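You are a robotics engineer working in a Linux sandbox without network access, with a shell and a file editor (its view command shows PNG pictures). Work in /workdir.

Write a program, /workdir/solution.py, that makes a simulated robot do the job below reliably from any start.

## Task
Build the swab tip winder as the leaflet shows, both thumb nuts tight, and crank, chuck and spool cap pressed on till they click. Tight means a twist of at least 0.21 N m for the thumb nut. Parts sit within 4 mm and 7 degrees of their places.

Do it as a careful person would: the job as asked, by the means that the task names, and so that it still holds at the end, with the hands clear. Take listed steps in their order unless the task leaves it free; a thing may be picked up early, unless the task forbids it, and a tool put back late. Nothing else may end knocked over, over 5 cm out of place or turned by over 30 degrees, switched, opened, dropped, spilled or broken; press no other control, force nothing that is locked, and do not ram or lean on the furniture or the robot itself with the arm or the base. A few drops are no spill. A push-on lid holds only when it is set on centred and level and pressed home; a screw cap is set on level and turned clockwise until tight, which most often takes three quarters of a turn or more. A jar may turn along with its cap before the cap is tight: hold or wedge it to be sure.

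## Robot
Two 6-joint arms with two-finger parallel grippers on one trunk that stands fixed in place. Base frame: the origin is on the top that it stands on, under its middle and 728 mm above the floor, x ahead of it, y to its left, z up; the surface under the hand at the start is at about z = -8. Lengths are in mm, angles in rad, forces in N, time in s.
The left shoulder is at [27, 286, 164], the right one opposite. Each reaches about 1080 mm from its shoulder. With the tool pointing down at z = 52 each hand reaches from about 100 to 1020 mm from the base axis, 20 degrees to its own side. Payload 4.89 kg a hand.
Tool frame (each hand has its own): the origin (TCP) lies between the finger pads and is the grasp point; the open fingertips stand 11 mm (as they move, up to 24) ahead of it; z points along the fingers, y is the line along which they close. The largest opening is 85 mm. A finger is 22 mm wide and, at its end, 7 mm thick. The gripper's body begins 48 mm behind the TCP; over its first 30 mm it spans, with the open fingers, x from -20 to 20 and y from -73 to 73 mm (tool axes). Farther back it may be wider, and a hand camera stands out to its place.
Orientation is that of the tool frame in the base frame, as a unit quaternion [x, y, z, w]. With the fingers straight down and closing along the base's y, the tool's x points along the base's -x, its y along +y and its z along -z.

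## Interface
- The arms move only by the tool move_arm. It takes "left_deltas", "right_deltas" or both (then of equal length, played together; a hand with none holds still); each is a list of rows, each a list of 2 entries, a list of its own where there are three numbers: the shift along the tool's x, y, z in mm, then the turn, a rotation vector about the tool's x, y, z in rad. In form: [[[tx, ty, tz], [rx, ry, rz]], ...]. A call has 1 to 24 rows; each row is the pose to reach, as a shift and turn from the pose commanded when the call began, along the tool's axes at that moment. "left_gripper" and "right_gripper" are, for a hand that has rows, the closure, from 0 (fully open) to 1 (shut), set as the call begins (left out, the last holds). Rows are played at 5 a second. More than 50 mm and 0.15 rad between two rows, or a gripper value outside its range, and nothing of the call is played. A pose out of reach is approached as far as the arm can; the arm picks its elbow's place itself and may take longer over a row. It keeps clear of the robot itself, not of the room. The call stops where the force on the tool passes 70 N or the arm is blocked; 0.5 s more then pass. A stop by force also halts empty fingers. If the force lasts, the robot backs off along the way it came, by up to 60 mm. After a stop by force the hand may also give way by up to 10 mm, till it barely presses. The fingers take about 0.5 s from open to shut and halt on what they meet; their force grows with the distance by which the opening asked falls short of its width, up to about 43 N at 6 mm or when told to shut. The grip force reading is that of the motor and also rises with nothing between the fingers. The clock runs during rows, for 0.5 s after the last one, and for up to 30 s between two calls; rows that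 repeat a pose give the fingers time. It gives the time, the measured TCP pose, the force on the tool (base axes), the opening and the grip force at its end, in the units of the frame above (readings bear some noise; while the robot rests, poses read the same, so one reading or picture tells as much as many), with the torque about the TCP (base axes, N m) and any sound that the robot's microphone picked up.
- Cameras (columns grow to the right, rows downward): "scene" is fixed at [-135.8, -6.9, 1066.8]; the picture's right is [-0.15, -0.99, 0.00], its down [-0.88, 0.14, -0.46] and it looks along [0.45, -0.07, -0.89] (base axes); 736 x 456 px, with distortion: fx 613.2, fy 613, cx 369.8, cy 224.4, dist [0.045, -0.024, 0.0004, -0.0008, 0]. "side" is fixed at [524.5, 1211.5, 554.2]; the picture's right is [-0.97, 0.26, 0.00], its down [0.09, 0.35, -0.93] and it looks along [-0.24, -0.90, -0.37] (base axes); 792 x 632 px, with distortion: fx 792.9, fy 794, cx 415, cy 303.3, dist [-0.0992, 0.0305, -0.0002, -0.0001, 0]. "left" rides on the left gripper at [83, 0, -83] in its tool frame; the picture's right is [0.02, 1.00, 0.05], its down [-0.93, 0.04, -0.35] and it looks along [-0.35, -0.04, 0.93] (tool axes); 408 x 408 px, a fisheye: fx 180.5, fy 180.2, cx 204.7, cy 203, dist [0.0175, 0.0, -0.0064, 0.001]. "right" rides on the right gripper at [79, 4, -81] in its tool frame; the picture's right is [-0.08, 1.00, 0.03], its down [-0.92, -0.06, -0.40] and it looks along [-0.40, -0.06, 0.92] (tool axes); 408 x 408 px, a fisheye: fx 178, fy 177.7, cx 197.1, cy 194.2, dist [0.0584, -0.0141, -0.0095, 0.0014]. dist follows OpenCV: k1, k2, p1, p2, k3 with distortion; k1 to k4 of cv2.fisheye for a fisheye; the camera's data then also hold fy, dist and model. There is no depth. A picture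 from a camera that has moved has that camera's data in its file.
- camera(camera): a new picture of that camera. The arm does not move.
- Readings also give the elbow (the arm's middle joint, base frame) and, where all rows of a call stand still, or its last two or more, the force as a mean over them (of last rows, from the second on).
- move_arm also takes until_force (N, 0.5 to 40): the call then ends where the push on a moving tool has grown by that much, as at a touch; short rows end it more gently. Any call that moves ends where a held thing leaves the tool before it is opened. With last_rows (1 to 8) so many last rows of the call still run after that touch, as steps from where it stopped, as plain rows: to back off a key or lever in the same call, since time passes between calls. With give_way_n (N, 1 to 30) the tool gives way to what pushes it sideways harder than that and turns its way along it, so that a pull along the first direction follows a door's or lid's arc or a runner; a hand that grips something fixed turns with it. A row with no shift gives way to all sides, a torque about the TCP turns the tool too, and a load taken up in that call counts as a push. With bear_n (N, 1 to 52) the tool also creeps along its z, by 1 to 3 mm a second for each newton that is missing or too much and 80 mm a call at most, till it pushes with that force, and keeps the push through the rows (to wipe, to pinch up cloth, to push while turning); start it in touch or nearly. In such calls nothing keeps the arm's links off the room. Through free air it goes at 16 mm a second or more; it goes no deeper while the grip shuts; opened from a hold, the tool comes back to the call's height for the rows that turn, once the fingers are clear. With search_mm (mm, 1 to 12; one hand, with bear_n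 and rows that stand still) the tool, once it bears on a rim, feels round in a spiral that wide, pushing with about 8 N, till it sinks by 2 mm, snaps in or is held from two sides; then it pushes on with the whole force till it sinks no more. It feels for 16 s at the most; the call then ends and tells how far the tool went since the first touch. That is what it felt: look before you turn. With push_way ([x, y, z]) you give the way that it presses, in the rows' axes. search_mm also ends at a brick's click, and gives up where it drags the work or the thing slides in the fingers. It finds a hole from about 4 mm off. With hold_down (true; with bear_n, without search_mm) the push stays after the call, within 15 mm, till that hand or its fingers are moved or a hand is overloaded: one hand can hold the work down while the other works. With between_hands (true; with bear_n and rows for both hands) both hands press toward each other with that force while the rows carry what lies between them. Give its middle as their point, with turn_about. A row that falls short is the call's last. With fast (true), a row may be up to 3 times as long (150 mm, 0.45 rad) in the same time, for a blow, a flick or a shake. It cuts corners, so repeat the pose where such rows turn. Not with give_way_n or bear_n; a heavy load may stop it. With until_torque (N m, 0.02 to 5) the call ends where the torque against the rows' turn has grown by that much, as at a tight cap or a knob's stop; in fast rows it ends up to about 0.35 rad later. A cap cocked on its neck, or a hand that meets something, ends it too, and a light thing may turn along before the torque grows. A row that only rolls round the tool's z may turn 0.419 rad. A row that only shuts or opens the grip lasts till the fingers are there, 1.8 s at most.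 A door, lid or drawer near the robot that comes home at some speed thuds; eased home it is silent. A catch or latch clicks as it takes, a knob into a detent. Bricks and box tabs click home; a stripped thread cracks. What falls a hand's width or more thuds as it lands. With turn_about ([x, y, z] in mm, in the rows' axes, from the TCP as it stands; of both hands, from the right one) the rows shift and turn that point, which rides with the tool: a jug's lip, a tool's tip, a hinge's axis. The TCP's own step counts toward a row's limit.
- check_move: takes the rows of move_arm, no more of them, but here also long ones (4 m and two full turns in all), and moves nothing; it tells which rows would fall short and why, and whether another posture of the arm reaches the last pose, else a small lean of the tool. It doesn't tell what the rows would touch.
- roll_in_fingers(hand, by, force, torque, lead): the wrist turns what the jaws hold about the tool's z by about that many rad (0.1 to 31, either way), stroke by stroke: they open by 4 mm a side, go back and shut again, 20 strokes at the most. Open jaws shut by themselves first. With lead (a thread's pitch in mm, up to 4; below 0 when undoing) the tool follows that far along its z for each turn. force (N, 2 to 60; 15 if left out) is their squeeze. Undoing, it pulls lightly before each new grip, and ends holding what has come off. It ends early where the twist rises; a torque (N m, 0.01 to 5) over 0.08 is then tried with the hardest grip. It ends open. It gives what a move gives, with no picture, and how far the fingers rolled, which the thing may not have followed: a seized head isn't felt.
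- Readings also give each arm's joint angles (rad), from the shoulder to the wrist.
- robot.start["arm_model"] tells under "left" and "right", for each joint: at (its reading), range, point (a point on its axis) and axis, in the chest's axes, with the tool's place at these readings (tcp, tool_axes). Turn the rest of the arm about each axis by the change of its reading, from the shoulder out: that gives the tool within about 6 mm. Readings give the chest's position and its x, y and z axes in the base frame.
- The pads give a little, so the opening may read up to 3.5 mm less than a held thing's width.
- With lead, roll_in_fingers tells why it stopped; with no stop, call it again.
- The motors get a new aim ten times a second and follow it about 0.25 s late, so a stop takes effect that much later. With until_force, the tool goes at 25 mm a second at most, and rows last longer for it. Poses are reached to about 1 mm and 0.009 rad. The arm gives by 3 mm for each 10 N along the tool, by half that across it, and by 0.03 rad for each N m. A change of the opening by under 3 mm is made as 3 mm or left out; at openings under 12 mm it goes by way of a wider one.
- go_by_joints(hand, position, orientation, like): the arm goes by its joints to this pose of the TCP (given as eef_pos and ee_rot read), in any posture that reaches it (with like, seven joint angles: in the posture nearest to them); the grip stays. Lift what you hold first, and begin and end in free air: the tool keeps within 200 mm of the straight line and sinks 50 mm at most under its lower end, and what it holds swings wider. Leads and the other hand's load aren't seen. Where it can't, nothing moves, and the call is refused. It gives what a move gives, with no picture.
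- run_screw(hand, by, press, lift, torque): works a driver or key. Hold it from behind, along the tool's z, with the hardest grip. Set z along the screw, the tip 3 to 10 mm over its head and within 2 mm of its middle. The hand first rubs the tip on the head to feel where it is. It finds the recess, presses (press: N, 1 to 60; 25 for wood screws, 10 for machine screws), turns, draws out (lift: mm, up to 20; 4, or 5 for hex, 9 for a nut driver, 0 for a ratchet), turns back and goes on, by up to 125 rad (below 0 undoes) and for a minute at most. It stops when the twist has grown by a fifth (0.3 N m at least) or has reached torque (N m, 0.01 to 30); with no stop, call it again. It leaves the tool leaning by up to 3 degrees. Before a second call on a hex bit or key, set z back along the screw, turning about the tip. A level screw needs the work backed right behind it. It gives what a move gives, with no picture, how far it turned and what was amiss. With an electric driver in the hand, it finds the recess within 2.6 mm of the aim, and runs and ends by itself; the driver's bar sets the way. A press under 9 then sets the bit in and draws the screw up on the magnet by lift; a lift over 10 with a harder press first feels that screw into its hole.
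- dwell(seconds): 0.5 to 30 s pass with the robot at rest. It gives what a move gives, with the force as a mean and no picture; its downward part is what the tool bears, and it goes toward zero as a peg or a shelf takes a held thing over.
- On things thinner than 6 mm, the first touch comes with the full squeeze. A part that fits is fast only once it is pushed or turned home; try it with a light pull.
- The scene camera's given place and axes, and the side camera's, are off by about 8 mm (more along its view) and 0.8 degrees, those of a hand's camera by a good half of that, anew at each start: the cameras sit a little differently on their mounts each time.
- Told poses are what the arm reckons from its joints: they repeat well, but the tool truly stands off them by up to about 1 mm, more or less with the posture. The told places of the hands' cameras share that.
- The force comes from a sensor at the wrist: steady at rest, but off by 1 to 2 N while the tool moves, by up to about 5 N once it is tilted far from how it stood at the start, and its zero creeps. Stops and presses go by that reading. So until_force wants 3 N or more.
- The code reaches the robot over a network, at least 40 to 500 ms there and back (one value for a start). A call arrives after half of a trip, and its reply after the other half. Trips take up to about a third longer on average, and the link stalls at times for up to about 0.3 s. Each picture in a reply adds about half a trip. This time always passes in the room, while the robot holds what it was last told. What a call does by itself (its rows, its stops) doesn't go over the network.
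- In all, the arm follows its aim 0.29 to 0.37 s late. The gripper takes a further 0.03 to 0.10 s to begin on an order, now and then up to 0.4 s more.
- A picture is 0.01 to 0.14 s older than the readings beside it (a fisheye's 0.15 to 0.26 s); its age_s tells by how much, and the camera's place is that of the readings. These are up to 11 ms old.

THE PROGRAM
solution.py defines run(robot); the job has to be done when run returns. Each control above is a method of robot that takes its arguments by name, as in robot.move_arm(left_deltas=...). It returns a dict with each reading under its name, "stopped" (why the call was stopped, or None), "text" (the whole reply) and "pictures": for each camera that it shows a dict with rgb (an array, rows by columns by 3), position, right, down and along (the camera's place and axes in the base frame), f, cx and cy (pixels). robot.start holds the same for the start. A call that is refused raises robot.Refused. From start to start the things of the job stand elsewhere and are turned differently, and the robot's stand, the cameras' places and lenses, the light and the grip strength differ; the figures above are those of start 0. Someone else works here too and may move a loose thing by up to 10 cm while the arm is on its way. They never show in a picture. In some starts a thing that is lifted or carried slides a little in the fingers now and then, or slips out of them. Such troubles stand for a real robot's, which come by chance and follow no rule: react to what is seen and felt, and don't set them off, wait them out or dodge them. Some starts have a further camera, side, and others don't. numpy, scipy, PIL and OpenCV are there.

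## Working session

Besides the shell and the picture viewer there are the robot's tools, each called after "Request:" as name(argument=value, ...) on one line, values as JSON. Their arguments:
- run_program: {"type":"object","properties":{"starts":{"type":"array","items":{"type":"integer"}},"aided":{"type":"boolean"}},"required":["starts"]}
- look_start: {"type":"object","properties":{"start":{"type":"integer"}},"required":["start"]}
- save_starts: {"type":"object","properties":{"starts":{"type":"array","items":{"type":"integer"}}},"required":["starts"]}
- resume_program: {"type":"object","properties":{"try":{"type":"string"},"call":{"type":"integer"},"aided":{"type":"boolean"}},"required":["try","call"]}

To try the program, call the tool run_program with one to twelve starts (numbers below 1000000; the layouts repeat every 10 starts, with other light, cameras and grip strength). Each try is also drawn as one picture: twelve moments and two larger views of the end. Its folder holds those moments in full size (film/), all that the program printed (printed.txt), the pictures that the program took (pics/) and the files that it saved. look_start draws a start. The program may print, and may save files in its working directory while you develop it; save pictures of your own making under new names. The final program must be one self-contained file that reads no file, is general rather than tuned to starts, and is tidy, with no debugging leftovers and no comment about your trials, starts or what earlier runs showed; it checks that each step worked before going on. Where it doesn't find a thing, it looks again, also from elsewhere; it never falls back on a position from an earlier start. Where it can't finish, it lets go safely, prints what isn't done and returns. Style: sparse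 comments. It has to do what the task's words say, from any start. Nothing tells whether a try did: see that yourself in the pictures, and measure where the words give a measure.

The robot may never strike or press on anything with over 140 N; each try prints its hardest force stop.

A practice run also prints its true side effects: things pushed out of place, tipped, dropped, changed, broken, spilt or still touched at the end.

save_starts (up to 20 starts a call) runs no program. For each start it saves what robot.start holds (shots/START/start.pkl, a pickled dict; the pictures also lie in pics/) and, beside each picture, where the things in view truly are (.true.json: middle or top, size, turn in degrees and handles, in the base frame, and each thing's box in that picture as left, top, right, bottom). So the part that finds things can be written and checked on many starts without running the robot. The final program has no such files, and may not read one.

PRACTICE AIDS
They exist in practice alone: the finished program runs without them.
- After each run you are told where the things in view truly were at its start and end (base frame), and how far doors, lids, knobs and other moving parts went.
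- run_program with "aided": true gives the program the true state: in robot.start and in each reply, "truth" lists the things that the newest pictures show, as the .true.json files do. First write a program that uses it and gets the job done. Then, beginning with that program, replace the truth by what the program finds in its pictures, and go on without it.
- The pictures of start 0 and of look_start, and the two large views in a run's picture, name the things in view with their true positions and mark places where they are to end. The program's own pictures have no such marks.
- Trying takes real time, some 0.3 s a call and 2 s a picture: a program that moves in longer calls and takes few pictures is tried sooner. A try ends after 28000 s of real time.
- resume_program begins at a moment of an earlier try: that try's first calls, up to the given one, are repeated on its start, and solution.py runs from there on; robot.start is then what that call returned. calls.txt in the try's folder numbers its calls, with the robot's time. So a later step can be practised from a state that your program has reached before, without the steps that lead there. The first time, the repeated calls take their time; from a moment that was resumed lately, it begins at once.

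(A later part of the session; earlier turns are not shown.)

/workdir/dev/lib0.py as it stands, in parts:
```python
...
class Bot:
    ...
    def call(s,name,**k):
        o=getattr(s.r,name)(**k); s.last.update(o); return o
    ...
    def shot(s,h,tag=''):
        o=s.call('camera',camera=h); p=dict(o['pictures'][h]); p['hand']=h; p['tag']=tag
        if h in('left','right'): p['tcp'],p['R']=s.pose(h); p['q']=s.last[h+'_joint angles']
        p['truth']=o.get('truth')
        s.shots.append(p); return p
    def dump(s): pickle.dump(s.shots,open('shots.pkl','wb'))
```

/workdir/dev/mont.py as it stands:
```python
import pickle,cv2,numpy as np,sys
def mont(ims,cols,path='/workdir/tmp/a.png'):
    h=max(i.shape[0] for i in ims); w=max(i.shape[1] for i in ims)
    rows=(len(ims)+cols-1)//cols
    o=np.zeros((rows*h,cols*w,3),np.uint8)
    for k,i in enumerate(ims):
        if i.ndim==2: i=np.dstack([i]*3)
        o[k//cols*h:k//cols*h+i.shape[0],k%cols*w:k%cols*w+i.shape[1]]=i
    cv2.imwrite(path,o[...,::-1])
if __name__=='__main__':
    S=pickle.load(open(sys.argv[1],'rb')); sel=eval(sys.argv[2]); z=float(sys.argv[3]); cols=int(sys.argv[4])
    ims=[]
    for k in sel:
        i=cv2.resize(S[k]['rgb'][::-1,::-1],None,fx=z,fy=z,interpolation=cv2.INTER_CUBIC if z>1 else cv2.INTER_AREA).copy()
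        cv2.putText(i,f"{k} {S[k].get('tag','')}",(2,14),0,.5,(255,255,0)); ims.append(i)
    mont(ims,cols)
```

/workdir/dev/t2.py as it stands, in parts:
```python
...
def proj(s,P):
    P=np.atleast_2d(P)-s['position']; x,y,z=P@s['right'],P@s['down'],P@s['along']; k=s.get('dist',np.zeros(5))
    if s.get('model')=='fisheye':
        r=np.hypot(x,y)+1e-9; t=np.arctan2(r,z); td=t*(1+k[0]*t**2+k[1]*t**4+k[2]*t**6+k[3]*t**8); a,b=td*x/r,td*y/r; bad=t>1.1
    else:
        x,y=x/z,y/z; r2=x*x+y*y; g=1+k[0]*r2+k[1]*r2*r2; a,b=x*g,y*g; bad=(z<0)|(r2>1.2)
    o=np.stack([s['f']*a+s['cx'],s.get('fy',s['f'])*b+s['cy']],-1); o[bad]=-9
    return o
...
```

View /workdir/tmp/a.png

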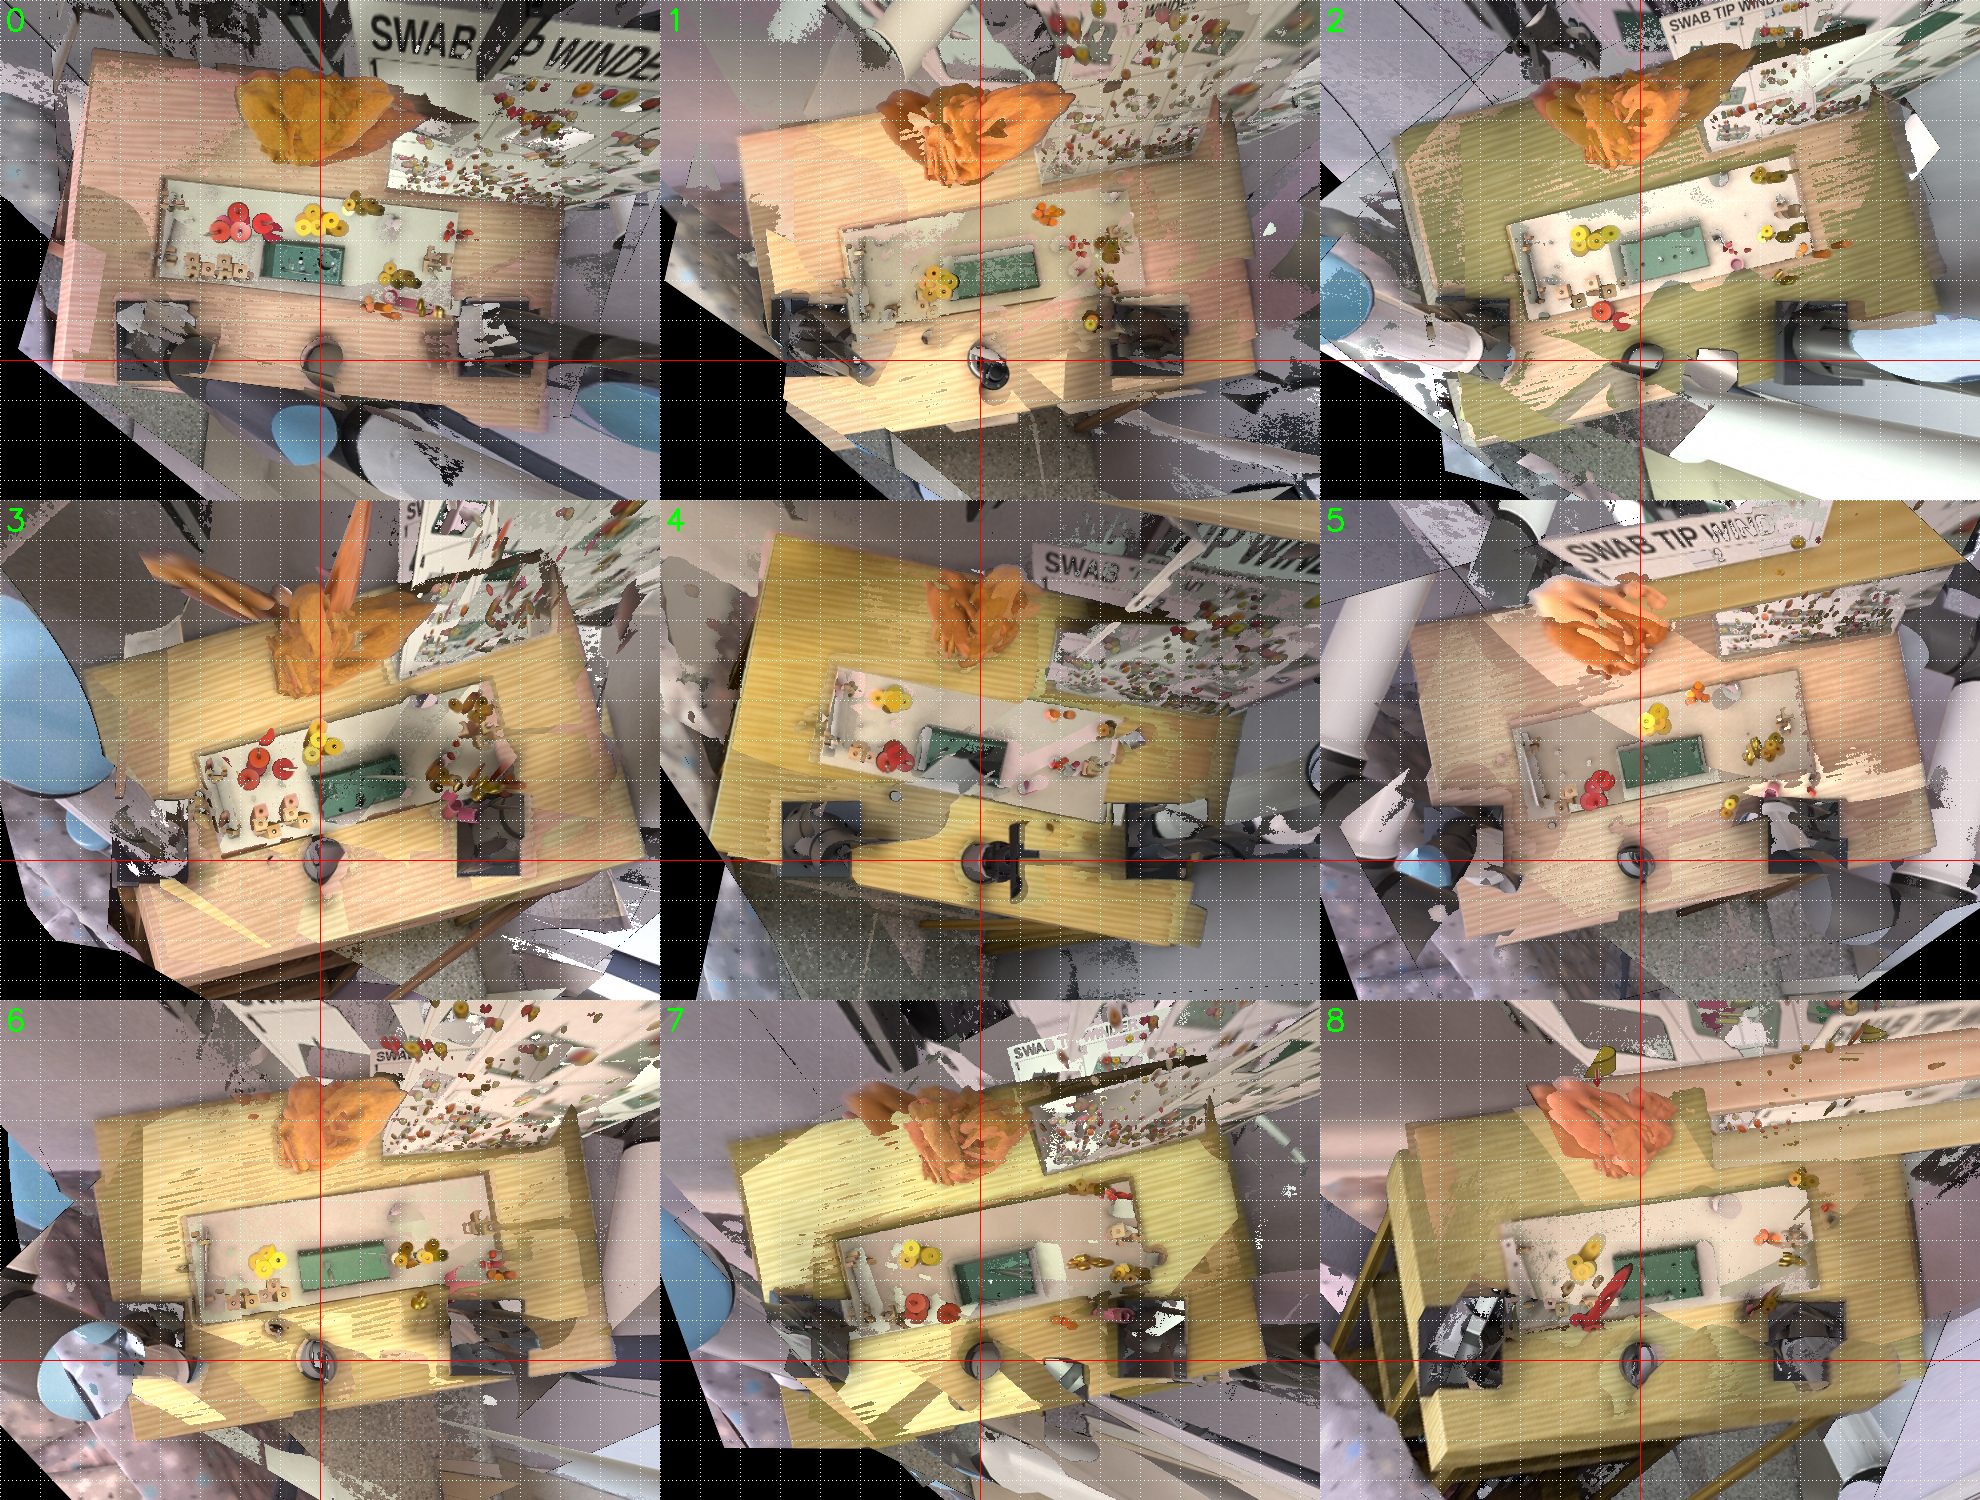

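```bash
mkdir -p /workdir/dev/src; cd /workdir/dev; cat > src/a_geom.py <<'E'
"""Builds the swab tip winder with two arms and their hand cameras. Lengths are in mm, angles in rad."""
import itertools
from functools import lru_cache

import cv2
import numpy as np
from scipy import ndimage
from scipy.spatial.distance import cdist
from scipy.spatial.transform import Rotation

PI = np.pi
EX, EY, EZ = np.eye(3)
HANDS = ("left", "right")
OTHER = {"left": "right", "right": "left"}


class Failed(Exception):
    """A step did not work out."""


# ---------------------------------------------------------------- geometry

def unit(v):
    v = np.asarray(v, float)
    return v / np.maximum(np.linalg.norm(v, axis=-1, keepdims=True), 1e-9)


def norm(v):
    return np.linalg.norm(v, axis=-1)


def wrap(angle):
    return (angle + PI) % (2 * PI) - PI


def pose(shift=(0, 0, 0), turn=(0, 0, 0)):
    T = np.eye(4)
    T[:3, :3] = cv2.Rodrigues(np.asarray(turn, float))[0]
    T[:3, 3] = shift
    return T


def frame(origin, x, z):
    z = unit(z)
    y = unit(np.cross(z, x))
    T = np.eye(4)
    T[:3] = np.column_stack([np.cross(y, z), y, z, origin])
    return T


def inv(T):
    return np.linalg.inv(T)


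def apply(T, points):
    return np.asarray(points, float) @ T[:3, :3].T + T[:3, 3]


def rotvec(T):
    return Rotation.from_matrix(T[:3, :3]).as_rotvec()


def raised(T, dz):
    return pose((0, 0, dz)) @ T


def turned(T, turn, about):
    return pose(about, turn) @ pose(-np.asarray(about)) @ T


def heading(v):
    return np.arctan2(v[1], v[0])


def level(yaw):
    return np.array([np.cos(yaw), np.sin(yaw), 0.0])


def angle(a, b):
    return np.arccos(np.clip(unit(a) @ unit(b), -1, 1))


def downward(point, yaw, lean=0.0):
    """Tool pose with the camera behind the point as seen along yaw; lean swings the fingers forward."""
    return frame(point, -level(yaw), -EZ) @ pose(turn=(0, -lean, 0))


def between(A, B, step=45.0, turn=0.13):
    D = inv(A) @ B
    w = rotvec(D)
    n = int(max(1, np.ceil(norm(D[:3, 3]) / step), np.ceil(norm(w) / turn)))
    return [A @ pose(D[:3, 3] * k / n, w * k / n) for k in range(1, n + 1)]


# ---------------------------------------------------------------- arm kinematics

MIRROR = {"left": np.array([1.0, -1, 1]), "right": np.ones(3)}
ARM_ROOT = np.array([60.0, -420, 164])
JOINT_LOW = np.array([-2.9, -1.6, 0.12, -1.1, 0.3, -2.98])
JOINT_HIGH = np.array([2.9, 1.9, 2.82, 4.7, 2.85, 2.98])


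def chain(q):
    """Joint centres and axes of the right arm for rows of joint angles."""
    q = np.atleast_2d(q)
    q0, q1, q2, q3, q4, q5 = q.T[:, :, None]
    ahead = np.cos(q0) * EX + np.sin(q0) * EY
    side = np.cos(q0) * EY - np.sin(q0) * EX
    elbow = ARM_ROOT + 425 * (np.sin(q1) * ahead + np.cos(q1) * EZ)
    wrist = elbow + 392 * (np.sin(q1 + q2) * ahead + np.cos(q1 + q2) * EZ)
    pitch = q1 + q2 - q3
    out = np.cos(pitch) * ahead - np.sin(pitch) * EZ
    z = np.cos(q4) * side - np.sin(q4) * (np.cos(pitch) * EZ + np.sin(pitch) * ahead)
    x = -np.cos(q5) * out - np.sin(q5) * np.cross(z, out)
    return side, elbow, wrist, out, x, z, wrist + 134 * side + 100 * out + 242 * z


def tool_pose(hand, q):
    x, z, tcp = (v[0] * MIRROR[hand] for v in chain(q)[4:])
    return frame(tcp, x, z)


def joints_for(hand, T):
    """Elbow-up joint angles for a tool pose, or None."""
    x, z, tcp = (T[:3, k] * MIRROR[hand] for k in (0, 2, 3))
    r = tcp - 242 * z - ARM_ROOT
    if np.hypot(r[0], r[1]) < 150:
        return None
    q0 = heading(r) - np.arcsin(134 / np.hypot(r[0], r[1]))
    ahead, side = level(q0), level(q0 + PI / 2)
    pitch = np.arctan2(-z @ ahead, -z[2])
    out = np.cos(pitch) * ahead - np.sin(pitch) * EZ
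    far, high = (r - 100 * out) @ ahead, r[2] - 100 * out[2]
    bend = (far ** 2 + high ** 2 - 425 ** 2 - 392 ** 2) / (2 * 425 * 392)
    if abs(bend) > 1:
        return None
    q2 = np.arccos(bend)
    q1 = np.arctan2(far, high) - np.arctan2(392 * np.sin(q2), 425 + 392 * bend)
    q = np.array([q0, q1, q2, q1 + q2 - pitch, np.arccos(np.clip(z @ side, -1, 1)),
                  np.arctan2(-x @ np.cross(z, out), -x @ out)])
    return q if np.all((q > JOINT_LOW) & (q < JOINT_HIGH)) else None


def tip_reach(width):
    """How far the fingertips stand ahead of the TCP at an opening."""
    return np.sqrt(57.5 ** 2 - (width / 2 - 5.7) ** 2) - 33.0

E
cat > e4.py <<'E'
import re
def run(robot):
    b=Bot(robot); rng=np.random.default_rng(0); D=[]
    def T(h):
        p,R=b.pose(h); M=np.eye(4); M[:3,:3]=R; M[:3,3]=p; return M
    def Q(h): return np.delete(b.last[h+'_joint angles'],2)
    def rows(h,Ts):
        I=inv(T(h)); return [[(I@t)[:3,3].tolist(),rotvec(I@t).tolist()] for t in Ts]
    def goq(h,q):
        q0=Q(h); n=int(np.abs(q-q0).max()/.06)+1
        Ts=[tool_pose(h,q0+(q-q0)*k/n) for k in range(1,n+1)]
        for k in range(0,n,16):
            o=b.call('move_arm',**{h+'_deltas':rows(h,Ts[k:k+16])})
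            if 'reach' in o['text'] or o['stopped']: print(o['text'].split('right_elbow')[1],o['stopped'])
        print(h,q,Q(h))
    def probe(h,G,tag):
        o=robot.check_move(**{h+'_deltas':rows(h,[G])})
        D.append(dict(h=h,T0=T(h),G=G,qo=Q(OTHER[h]),text=o['text'],tag=tag))
    for h in HANDS: print(Q(h),joints_for(h,T(h)),tool_pose(h,Q(h))[:3,3],T(h)[:3,3])
    goq('left',np.array([-.6,-.3,1.85,1.55,1.57,0]))
    for z in (40,130,250):
      for yaw in (0,1.6,3.1):
        goq('right',joints_for('right',downward([300,-60,max(z,130)],yaw)))
        for k in range(25):
            probe('right',downward([rng.uniform(-40,60),rng.uniform(-150,200),z-(z==40)*20],yaw+rng.uniform(-.7,.5)),'pole')
        for k in range(15):
            probe('right',downward([rng.uniform(120,220),rng.uniform(-330,-230),z-(z==40)*20],yaw+rng.uniform(-.7,0),rng.uniform(-.6,.6)*(k%2)),'self')
    goq('right',joints_for('right',downward([330,0,140],1.6)))
    for q in ([.3,-.4,1.0,.6,1.57,0],[1.0,-.5,.6,.3,1.57,0],[1.6,-.3,.6,.3,1.57,0],[2.3,-.3,.9,.6,1.57,0]):
        goq('left',np.array(q)); b.shot('side')
        for k in range(50):
            probe('right',downward([rng.uniform(60,200),rng.uniform(300,440),rng.uniform(10,60)],rng.uniform(-.5,3.7),rng.uniform(-.5,.5)*(k%2)),'other')
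    pickle.dump(D,open('probe.pkl','wb'))
    b.dump()
E
cat src/a_geom.py lib0.py e4.py > ../solution.py
```

```text
(no output)
```

Request:
run_program(starts=[8], aided=true)

```text
start 8: the program ran to its end; ended at 289 s after 594 calls; force stops 0; side effects: none; picture: runs/006_start8/film.png
truly, at the start (base frame, mm): large red wheel middle [94.0, 125.0, 27.0], turned -76.0 degrees; yellow idler wheel middle [238.0, 140.0, 16.0], turned -139.0 degrees; small blue wheel middle [104.0, 198.0, 38.0], turned 104.0 degrees; spacer sleeve middle [174.0, 336.0, 7.0], turned -162.0 degrees; spacer sleeve middle [104.0, 298.0, 19.0], turned -9.0 degrees; bridge bar middle [221.0, 282.0, 23.0], turned -160.0 degrees; cotton spool middle [396.0, -191.0, 28.0], turned 111.0 degrees; guide post middle [312.0, -374.0, 47.0], turned 8.0 degrees; wetting cup middle [135.0, -271.0, 14.0], turned 158.0 degrees; thumb nut middle [154.0, -332.0, 5.0], turned -104.0 degrees; thumb nut middle [452.0, -398.0, 15.0], turned -18.0 degrees; hand crank middle [365.0, -473.0, 5.0], turned -130.0 degrees; brass chuck middle [262.0, -377.0, 17.0], turned 176.0 degrees; orange spool cap middle [314.0, -317.0, 15.0], turned 25.0 degrees; tip winder leaflet middle [600.0, -385.0, 129.0], turned -83.0 degrees; small orange t-shirt middle [560.0, 19.0, 28.0], its own corners (two of the hem, then the upper outer ends) [[482.0, 2.0, -2.0], [553.0, 21.0, -3.0], [622.0, -72.0, -3.0], [495.0, 86.0, -3.0]], the middle of its top edge [646.0, 7.0, 1.0], 21% lying open
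truly, at the end (base frame, mm): large red wheel middle [94.0, 125.0, 27.0], turned -76.0 degrees; yellow idler wheel middle [238.0, 140.0, 16.0], turned -139.0 degrees; small blue wheel middle [104.0, 198.0, 38.0], turned 104.0 degrees; spacer sleeve middle [174.0, 336.0, 7.0], turned -162.0 degrees; spacer sleeve middle [104.0, 298.0, 19.0], turned -9.0 degrees; bridge bar middle [221.0, 282.0, 23.0], turned -160.0 degrees; cotton spool middle [396.0, -191.0, 28.0], turned 111.0 degrees; guide post middle [312.0, -374.0, 47.0], turned 8.0 degrees; wetting cup middle [135.0, -271.0, 14.0], turned 158.0 degrees; thumb nut middle [154.0, -332.0, 5.0], turned -104.0 degrees; thumb nut middle [452.0, -398.0, 15.0], turned -18.0 degrees; hand crank middle [365.0, -473.0, 5.0], turned -130.0 degrees; brass chuck middle [262.0, -377.0, 17.0], turned 176.0 degrees; orange spool cap middle [314.0, -317.0, 15.0], turned 25.0 degrees; cream assembly board middle [266.0, -54.0, 9.0], turned -82.0 degrees; winder base middle [222.0, -55.0, 45.0], turned -82.0 degrees
[0.419 0.271 1.239 1.51  1.573 0.419] [0.41762894 0.2704698  1.23970095 1.51017075 1.57079633 0.41962893] [558.40685645  51.91734182 355.30713435] [558.5  52.2 355.3]
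[-0.363 -0.461  2.03   1.569  1.571 -0.363] [-0.36293337 -0.46010033  2.02988487  1.56978454  1.57079633 -0.36293337] [ 390.76306675 -402.34636401  303.33760787] [ 391.1 -402.4  303.2]
left [-0.6  -0.3   1.85  1.55  1.57  0.  ] [-0.595 -0.298  1.847  1.546  1.573  0.003]
right [ 0.66790822 -0.03588347  2.19248858  2.15660511  1.57079633  0.66790822] [ 0.67  -0.037  2.192  2.155  1.573  0.67 ]
right [ 0.66790822 -0.03588347  2.19248858  2.15660511  1.57079633 -0.93209178] [ 0.667 -0.035  2.192  2.155  1.569 -0.935]
right [ 0.66790822 -0.03588347  2.19248858  2.15660511  1.57079633 -2.43209178] [ 0.668 -0.037  2.19   2.152  1.571 -2.423]
right [ 0.66790822 -0.03588347  2.19248858  2.15660511  1.57079633  0.66790822] [ 0.67  -0.033  2.19   2.154  1.573  0.67 ]
right [ 0.66790822 -0.03588347  2.19248858  2.15660511  1.57079633 -0.93209178] [ 0.668 -0.037  2.19   2.154  1.573 -0.929]
right [ 0.66790822 -0.03588347  2.19248858  2.15660511  1.57079633 -2.43209178] [ 0.67  -0.035  2.192  2.157  1.574 -2.426]
right [ 0.66790822 -0.1650914   1.97074862  1.80565722  1.57079633  0.66790822] [ 0.67  -0.162  1.967  1.799  1.574  0.663]
right [ 0.66790822 -0.1650914   1.97074862  1.80565722  1.57079633 -0.93209178] [ 0.67  -0.168  1.972  1.808  1.573 -0.934]
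right [ 0.66790822 -0.1650914   1.97074862  1.80565722  1.57079633 -2.43209178] [ 0.668 -0.168  1.972  1.805  1.573 -2.428]
right [ 0.72775207  0.10967641  2.00978297  2.11945938  1.57079633 -0.87224793] [ 0.73   0.108  2.011  2.124  1.576 -0.867]
left [ 0.3  -0.4   1.    0.6   1.57  0.  ] [ 0.305 -0.401  1.004  0.604  1.574  0.005]
left [ 1.   -0.5   0.6   0.3   1.57  0.  ] [ 1.    -0.499  0.602  0.302  1.567  0.002]
left [ 1.6  -0.3   0.6   0.3   1.57  0.  ] [ 1.614 -0.297  0.602  0.302  1.574  0.016]
left [ 2.3  -0.3   0.9   0.6   1.57  0.  ] [ 2.286 -0.302  0.901  0.599  1.566 -0.012]
```

```bash
cd /workdir/dev; cat > t3.py <<'E'
import pickle,cv2,numpy as np
from mont import mont
from t2 import proj
ims=[]
x,z=np.meshgrid(np.arange(200,-300,-1.),np.arange(1000,-30,-1.))
for st,c in ((0,'side'),(8,'side'),(11,'scene'),(4,'scene')):
    s=pickle.load(open(f'../shots/{st}/start.pkl','rb'))['pictures'][c]; print(s['position'])
    i=cv2.remap(s['rgb'],proj(s,np.stack([x,0*x,z],-1).reshape(-1,3)).reshape(*x.shape,2).astype(np.float32),None,cv2.INTER_LINEAR)
    i[::50,::4]=255; i[::4,::50]=255; i[1000,:]=(255,0,0); i[:,200]=(255,0,0); ims.append(i)
mont(ims,4)
E
python3 t3.py
cat > t4.py <<'E'
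exec(open('src/a_geom.py').read())
import pickle,re,collections
D=pickle.load(open('../runs/006_start8/probe.pkl','rb'))
def caps(h,q):
    side,el,wr,out,x,z,tcp=[v[0] for v in chain(q)]; B=ARM_ROOT; y=np.cross(z,x)
    C=dict(base=(B-170*EZ,B-100*EZ,75),sh=(B-100*EZ,B+20*EZ,60),sh2=(B+38*side,B+158*side,60),up=(B+138*side,B+138*side+(el-B)*400/425,50),
      el=(el+27*side,el+147*side,55),fore=(el+7*side,wr+7*side,38),w1=(wr-13*side,wr+127*side,40),w2=(wr+134*side-10*out,wr+134*side+110*out,40),
      w3=(tcp-262*z,tcp-182*z,40),tool=(tcp-182*z,tcp-110*z,40),cam=(tcp-95*z+85*x,tcp-95*z+85*x,25),box=(tcp-100*z-45*x,tcp-100*z-45*x,25),kn=(tcp-62*z-58*y,tcp-62*z+58*y,20),f1=(tcp-50*z+55*y,tcp+5*z+47*y,12),f2=(tcp-50*z-55*y,tcp+5*z-47*y,12))
    return {k:(np.linspace(a,b,30)*MIRROR[h],r) for k,(a,b,r) in C.items()}
pole=dict(foot=(np.linspace([0,0,0],[0,0,40],30),50),bar=(np.linspace([55,0,105],[-90,0,105],30),25),pole=(np.linspace([0,0,110],[-150,0,900],90),25))
res=collections.defaultdict(list)
for d in D:
    m=re.search(r'row 1: ([^;]*); short by ([\d.]+)',d['text'])
    G=d['G']
    if m:
        A=inv(d['T0'])@G; f=1-float(m[2])/norm(A[:3,3]); G=d['T0']@pose(A[:3,3]*f,rotvec(A)*f)
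    JOINT_HIGH[:]=5
    q=joints_for('right',G)
    if q is None: continue
    a=caps('right',q); o={'o_'+k:v for k,v in caps('left',d['qo']).items()}; o.update(pole)
    P=[(cdist(a[i][0],o[j][0]).min()-a[i][1]-o[j][1],i,j) for i in a for j in o]
    P+=[(cdist(a[i][0],a[j][0]).min()-a[i][1]-a[j][1],i,j) for i in list(a)[6:] for j in list(a)[:4]]
    g,i,j=min(P)
    res[(i,j,m[1] if m else 'ok')].append(int(g))
for k,v in sorted(res.items()): print(k,sorted(v))
E
python3 t4.py
```

```text
[ 524.5 1211.5  554.2]
[-1396.6  1379.3   499.8]
[401.2 732.9 668.1]
[-149.   748.3  718.8]
('box', 'bar', 'ok') [-9, 15]
('box', 'bar', "the arm would meet the robot's body") [-15, -13]
('box', 'o_base', 'ok') [9, 17, 32, 44]
('box', 'o_base', 'the arm would meet the other arm') [1]
('box', 'o_sh', 'ok') [7, 17, 22, 22]
('box', 'o_sh', 'the arm would meet the other arm') [4, 4, 4, 4, 5, 5, 6, 6, 6, 7, 7, 7, 7, 7, 8, 8, 8, 9, 9, 9, 10, 11, 11, 11, 12, 13, 14, 14, 15, 16, 18, 18]
('box', 'o_sh', "the arm would meet the robot's body") [17, 19, 20]
('box', 'o_sh2', 'ok') [15, 42]
('box', 'o_sh2', 'the arm would meet the other arm') [-2, 0, 4, 5, 7, 7, 9, 10, 11, 13, 14, 14, 18, 19, 23, 24]
('box', 'o_up', 'the arm would meet the other arm') [49, 51]
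('box', 'pole', 'ok') [-24, -17, -6, -3, -2, 0, 6, 11, 18, 23, 26, 28, 29, 34, 37, 45, 47, 54, 56]
('box', 'pole', "the arm would meet the robot's body") [-26, -21, -19, -19, -16, -16]
('box', 'sh2', 'ok') [26, 30, 40, 61]
('box', 'sh2', "the arm would meet the robot's body") [14, 23, 24]
('cam', 'bar', 'ok') [-22]
('cam', 'bar', "the arm would meet the robot's body") [-26]
('cam', 'o_sh', 'ok') [10, 13]
('cam', 'o_sh', 'the arm would meet the other arm') [7, 8, 9, 21]
('cam', 'o_sh2', 'the arm would meet the other arm') [4, 4, 4, 5, 6, 9, 10, 11, 11, 11, 12, 13, 14, 14, 16, 17, 17]
('cam', 'pole', 'ok') [-23, -17, -15, -14, -2, 14, 18, 25]
('cam', 'pole', 'the arm would meet the other arm') [9, 37]
('cam', 'pole', "the arm would meet the robot's body") [-31, -29, -25, -25, -24, -24, -23, -23, -22, -22, -22, -22, -22, -22, -21, -21, -21, -20, -20, -20, -20, -18, -18, -17]
('cam', 'sh2', 'ok') [8, 16, 16, 16, 26, 31, 32, 50, 57, 76]
('cam', 'sh2', "the arm would meet the robot's body") [9, 10, 10, 13, 15, 15, 20, 21, 25, 26, 27, 30, 33, 35]
('el', 'pole', 'the arm would meet the other arm') [11]
('el', 'pole', "the arm would meet the robot's body") [9, 18]
('f1', 'bar', 'ok') [-13, -12]
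('f1', 'bar', "the arm would meet the robot's body") [-20, -16, -16, -16, -16, -15, -14, -14, -12, -9, -7]
('f1', 'base', 'ok') [59]
('f1', 'o_base', 'ok') [43, 46]
('f1', 'o_base', "the arm would meet the robot's body") [14, 16, 23, 24, 25, 26, 26, 26, 28, 28, 29]
('f1', 'pole', 'ok') [10]
('f1', 'sh2', 'ok') [16, 20, 29, 30, 37, 44, 46, 56, 58, 58, 61, 63, 64, 64, 68, 72, 72, 89, 95, 95, 96, 99, 113, 117]
('f1', 'sh2', "the arm would meet the robot's body") [18, 19]
('f2', 'bar', 'ok') [-4, 23]
('f2', 'bar', "the arm would meet the robot's body") [-7]
('f2', 'o_base', 'ok') [17]
('f2', 'o_base', 'the arm would meet the other arm') [15]
('f2', 'o_base', "the arm would meet the robot's body") [22, 22, 25, 26, 27, 28]
('f2', 'pole', 'ok') [-5]
('f2', 'pole', "the arm would meet the robot's body") [-14, -13]
('f2', 'sh2', 'ok') [14, 31, 46, 49, 51, 52, 61, 67, 68, 68, 74, 75, 79, 85]
('kn', 'bar', 'ok') [-11]
('kn', 'bar', "the arm would meet the robot's body") [-34, -33, -33, -33, -31, -31, -30, -30, -30, -30, -29, -28, -27, -27, -27, -26, -26, -23, -22, -18, -16, -16, -15, -15, -14, -13, -10, -10, -4, 1]
('kn', 'foot', 'ok') [11, 28, 28]
('kn', 'o_base', 'ok') [24, 25, 38, 39, 41, 43]
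('kn', 'o_base', 'the arm would meet the other arm') [12, 17]
('kn', 'o_base', "the arm would meet the robot's body") [7, 11, 12, 12, 13, 13, 14, 15, 15, 15, 15, 16, 16, 17, 17, 17, 17, 17, 17, 17, 18, 18, 19, 19, 19, 20, 20, 20, 21, 21, 21, 21, 21, 21, 21, 21, 21, 21, 21, 22, 22, 22, 23, 23, 24, 24, 24, 25, 25, 25, 25, 26, 27, 27, 28, 28, 28, 29, 30, 30, 31, 31, 32]
('kn', 'o_sh', 'the arm would meet the other arm') [21]
('kn', 'o_sh', "the arm would meet the robot's body") [13, 17, 19, 20, 20, 22, 23, 24, 24, 25, 25]
('kn', 'o_sh2', 'the arm would meet the other arm') [21, 23, 23, 24, 28, 32, 33]
('kn', 'o_sh2', "the arm would meet the robot's body") [18]
('kn', 'o_up', 'the arm would meet the other arm') [39, 39, 41, 43, 48]
('kn', 'pole', 'ok') [-8, -4, 0, 1, 3, 4, 19, 19, 37, 73, 79]
('kn', 'pole', "the arm would meet the robot's body") [-16, -16, -15, -15, -15, -15, -14, -12, -11, -9, -9, -8, -6, -5]
('kn', 'sh2', 'ok') [22, 23, 26, 29, 32, 40, 56, 73, 78]
('kn', 'sh2', "the arm would meet the robot's body") [14, 18, 20, 23, 23, 29, 30, 31, 32, 32, 32]
('tool', 'bar', "the arm would meet the robot's body") [-26, -25]
('tool', 'pole', "the arm would meet the robot's body") [-14]
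('w1', 'sh', 'ok') [40]
('w1', 'sh', "the arm would meet the robot's body") [37, 37, 37, 37, 37, 38, 38, 38, 38, 38, 38, 38, 38, 38, 38, 38, 38, 38, 38, 39, 39, 39, 39, 39, 39, 39, 39, 40, 40, 40, 40, 40, 41, 41, 41, 42]
('w2', 'o_up', 'ok') [9, 12]
('w2', 'o_up', 'the arm would meet the other arm') [19, 25, 51]
('w2', 'pole', 'ok') [-24, -14, -12, -11, -10, -10, -9, -9, -8, -7, -6, -5, -5, -2, 3, 5, 11, 12, 15, 17, 20, 20, 23, 24]
('w2', 'pole', 'the arm would meet the other arm') [-1, 5, 19, 26, 29, 31, 35, 35, 38, 44, 45]
('w2', 'pole', "the arm would meet the robot's body") [-28, -23, -22, -22, -22, -21, -21, -20, -19, -18, -18, -16, -16, -15, -14, -13, -13, -12, -12, -11, -10, -10, -8, -7, -7, -6, -6, -5, -4, -3]
('w3', 'o_el', 'the arm would meet the other arm') [49]
```

View /workdir/tmp/a.png

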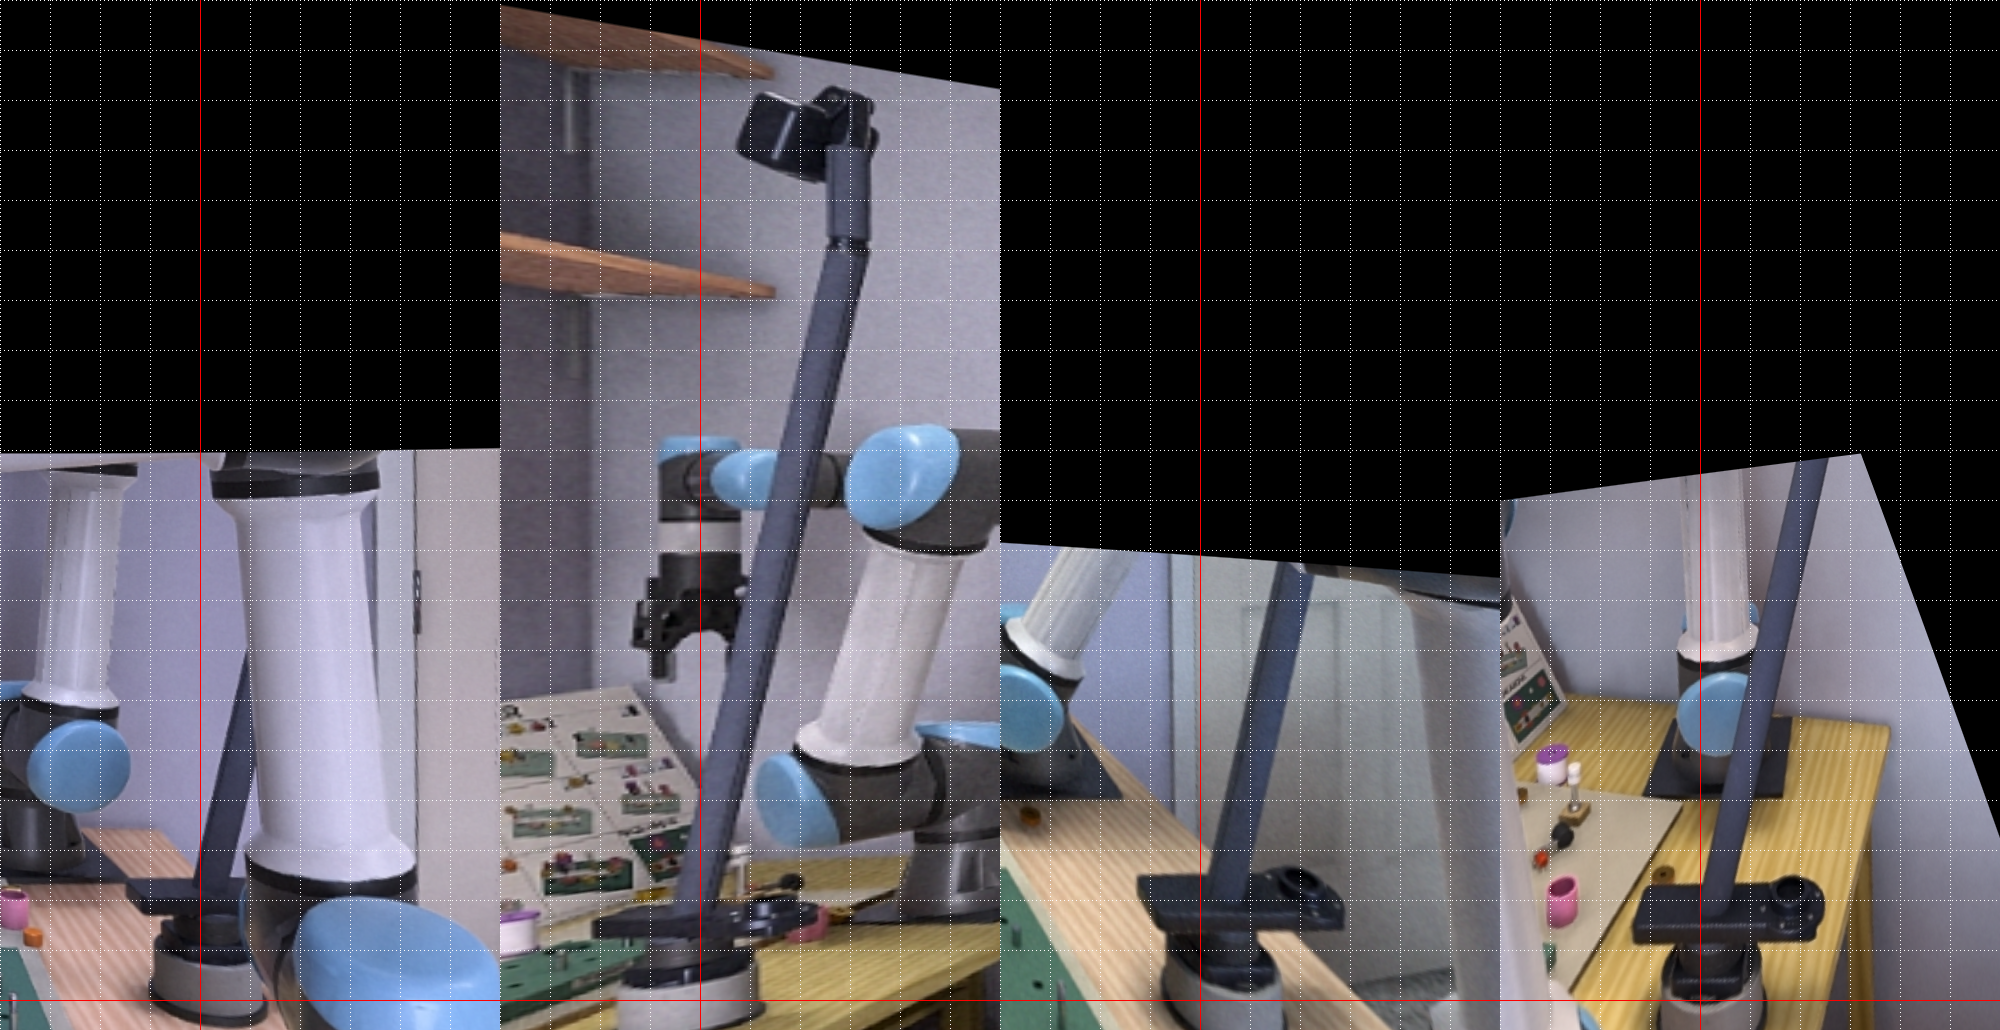

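```bash
cd /workdir/dev; cat > t4.py <<'E'
exec(open('src/a_geom.py').read())
import pickle,re,collections
from scipy.optimize import least_squares
D=pickle.load(open('../runs/006_start8/probe.pkl','rb'))
P0=dict(base=85,basez=100,sh=62,shz=20,sh2=65,sh2e=150,up=52,el=58,w1=45,w1e=13,w2=42,w2e=110,tool=42,camx=85,camz=95,cam=28,boxx=42,boxz=100,box=28,kny=58,knz=62,kn=24,f=14,pole=20,bar=20,barx=45,barz=85)
def caps(h,q,p):
    side,el,wr,out,x,z,tcp=chain(q); B=ARM_ROOT+0*side; y=np.cross(z,x)
    C=dict(base=(B-170*EZ,B-p['basez']*EZ,p['base']),sh=(B-100*EZ,B+p['shz']*EZ,p['sh']),sh2=(B+38*side,B+p['sh2e']*side,p['sh2']),up=(B+138*side,B+138*side+(el-B)*400/425,p['up']),
      el=(el+27*side,el+147*side,p['el']),fore=(el+7*side,wr+7*side,42),w1=(wr-p['w1e']*side,wr+127*side,p['w1']),w2=(wr+134*side-10*out,wr+134*side+p['w2e']*out,p['w2']),
      tool=(tcp-262*z,tcp-110*z,p['tool']),cam=(tcp-p['camz']*z+p['camx']*x,)*2+(p['cam'],),box=(tcp-p['boxz']*z-p['boxx']*x,)*2+(p['box'],),kn=(tcp-p['knz']*z-p['kny']*y,tcp-p['knz']*z+p['kny']*y,p['kn']),f1=(tcp-50*z+55*y,tcp+5*z+47*y,p['f']),f2=(tcp-50*z-55*y,tcp+5*z-47*y,p['f']))
    return {k:(a*MIRROR[h],b*MIRROR[h],r) for k,(a,b,r) in C.items()}
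def seg(A,B):
    t=np.linspace(0,1,14)[:,None,None]; P=A[0]+(A[1]-A[0])*t; d=B[1]-B[0]
    u=np.clip(((P-B[0])*d).sum(-1)/((d*d).sum(-1)+1e-9),0,1)
    return norm(P-B[0]-u[...,None]*d).min(0)-A[2]-B[2]
JOINT_HIGH[:]=5
Qs=[];Qo=[];K=[]
for d in D:
    m=re.search(r'row 1: ([^;]*); short by ([\d.]+)',d['text'])
    G=d['G']
    if m:
        A=inv(d['T0'])@G; f=1-float(m[2])/norm(A[:3,3]); G=d['T0']@pose(A[:3,3]*f,rotvec(A)*f)
    q=joints_for('right',G)
    if q is None: continue
    Qs.append(q);Qo.append(d['qo']);K.append(m[1][-9:] if m else 'ok')
Qs=np.array(Qs);Qo=np.array(Qo);ok=np.array(K)=='ok'
def gaps(v):
    p=dict(zip(P0,v)); A=np.array
    a=caps('right',Qs,p); o={'o_'+k:v for k,v in caps('left',Qo,p).items() if k in('base','sh','sh2','up','el')}
    o.update(foot=(A([0,0,0]),A([0,0,30]),52),bar=(A([p['barx'],0,p['barz']]),A([-110,0,p['barz']]),p['bar']),pole=(A([-20,0,100]),A([-160,0,750]),p['pole']))
    N=[(i,j) for i in list(a)[4:] for j in o]; G=[seg(a[i],o[j]) for i,j in N]
    N2=[(i,j) for i in list(a)[6:] for j in list(a)[:4]]; G+=[seg(a[i],a[j]) for i,j in N2]
    return np.array(G),N+N2
v0=np.array(list(P0.values()),float)
def f(v):
    g=gaps(v)[0].min(0); return np.r_[np.where(ok,np.minimum(g,0),g-4),.15*(v-v0)]
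r=least_squares(f,v0,loss='soft_l1',f_scale=4,max_nfev=25)
print(dict(zip(P0,r.x.round().tolist())))
G,N=gaps(r.x); res=collections.defaultdict(list)
for k in range(len(K)): res[N[G[:,k].argmin()]+(K[k],)].append(int(G[:,k].min()))
for k,v in sorted(res.items()): print(k,len(v),np.percentile(v,[0,50,100]))
E
python3 t4.py
```

```text
{'base': 102.0, 'basez': 141.0, 'sh': 74.0, 'shz': 31.0, 'sh2': 79.0, 'sh2e': 146.0, 'up': 55.0, 'el': 95.0, 'w1': 53.0, 'w1e': 11.0, 'w2': 46.0, 'w2e': 111.0, 'tool': 46.0, 'camx': 87.0, 'camz': 94.0, 'cam': 15.0, 'boxx': 25.0, 'boxz': 81.0, 'box': 33.0, 'kny': 57.0, 'knz': 52.0, 'kn': 25.0, 'f': 9.0, 'pole': 27.0, 'bar': 1.0, 'barx': 37.0, 'barz': 74.0}
('box', 'bar', "ot's body") 2 [3.  3.5 4. ]
('box', 'foot', 'ok') 3 [ 7. 32. 34.]
('box', 'o_base', 'ok') 2 [2. 5. 8.]
('box', 'o_base', 'other arm') 1 [-4. -4. -4.]
('box', 'o_sh', 'ok') 1 [19. 19. 19.]
('box', 'o_sh', 'other arm') 23 [1. 3. 8.]
('box', 'o_sh2', 'ok') 1 [10. 10. 10.]
('box', 'o_sh2', 'other arm') 10 [-6.  3.  8.]
('box', 'pole', 'ok') 17 [ 1. 41. 75.]
('box', 'pole', "ot's body") 11 [0. 4. 7.]
('box', 'sh2', 'ok') 1 [10. 10. 10.]
('box', 'sh2', "ot's body") 2 [3.  3.5 4. ]
('cam', 'o_sh', 'ok') 2 [5.  6.5 8. ]
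('cam', 'o_sh', 'other arm') 3 [3. 4. 5.]
('cam', 'o_sh2', 'other arm') 12 [-4.  3.  8.]
('cam', 'pole', 'ok') 7 [-3. 14. 35.]
('cam', 'pole', "ot's body") 28 [-1.  4.  8.]
('cam', 'sh2', 'ok') 4 [ 2.  12.5 49. ]
('cam', 'sh2', "ot's body") 5 [2. 4. 6.]
('el', 'pole', 'ok') 1 [35. 35. 35.]
('el', 'pole', "ot's body") 1 [-5. -5. -5.]
('el', 'pole', 'other arm') 2 [5.  5.5 6. ]
('f1', 'foot', "ot's body") 19 [-1.  4.  7.]
('f1', 'o_base', 'ok') 4 [22. 22. 23.]
('f1', 'o_base', "ot's body") 22 [-4.   5.5 10. ]
('f1', 'o_base', 'other arm') 1 [-3. -3. -3.]
('f1', 'sh2', 'ok') 22 [  0.   46.5 101. ]
('f1', 'sh2', "ot's body") 2 [2.  2.5 3. ]
('f2', 'foot', "ot's body") 5 [3. 4. 5.]
('f2', 'o_base', 'ok') 3 [-1.  4.  8.]
('f2', 'o_base', "ot's body") 5 [-1.  6.  9.]
('f2', 'o_base', 'other arm') 3 [-6.  3.  7.]
('f2', 'sh2', 'ok') 14 [-1. 48. 69.]
('kn', 'foot', 'ok') 6 [ 1.  5. 21.]
('kn', 'foot', "ot's body") 1 [2. 2. 2.]
('kn', 'o_base', 'ok') 6 [ 0. 18. 32.]
('kn', 'o_base', "ot's body") 42 [-7.   3.5 12. ]
('kn', 'o_base', 'other arm') 1 [0. 0. 0.]
('kn', 'o_sh', "ot's body") 26 [-6.  3.  9.]
('kn', 'o_sh', 'other arm') 2 [4. 4. 4.]
('kn', 'o_sh2', "ot's body") 1 [0. 0. 0.]
('kn', 'o_sh2', 'other arm') 11 [-3.  8. 15.]
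('kn', 'pole', 'ok') 18 [-6. 12. 91.]
('kn', 'pole', "ot's body") 28 [0.  4.5 9. ]
('kn', 'sh', 'ok') 1 [57. 57. 57.]
('kn', 'sh2', 'ok') 16 [-1.  21.5 72. ]
('kn', 'sh2', "ot's body") 16 [-6.   3.5  8. ]
('tool', 'o_el', 'ok') 1 [-3. -3. -3.]
('tool', 'o_el', 'other arm') 22 [-2.  3. 10.]
('tool', 'o_sh', 'ok') 1 [2. 2. 2.]
('tool', 'o_sh', 'other arm') 7 [-7.  4.  7.]
('tool', 'o_sh2', 'other arm') 7 [-9.  7.  8.]
('tool', 'pole', "ot's body") 1 [0. 0. 0.]
('w1', 'pole', 'ok') 1 [7. 7. 7.]
('w1', 'pole', "ot's body") 4 [-4. -2. -1.]
('w1', 'sh', 'ok') 6 [ 2.  15.5 31. ]
('w1', 'sh', "ot's body") 41 [1. 4. 8.]
('w2', 'o_el', 'ok') 3 [ 6. 15. 27.]
('w2', 'o_up', 'ok') 7 [-2. 14. 27.]
('w2', 'o_up', 'other arm') 1 [7. 7. 7.]
('w2', 'pole', 'ok') 13 [ 3. 11. 32.]
('w2', 'pole', "ot's body") 25 [-2.  4. 11.]
```

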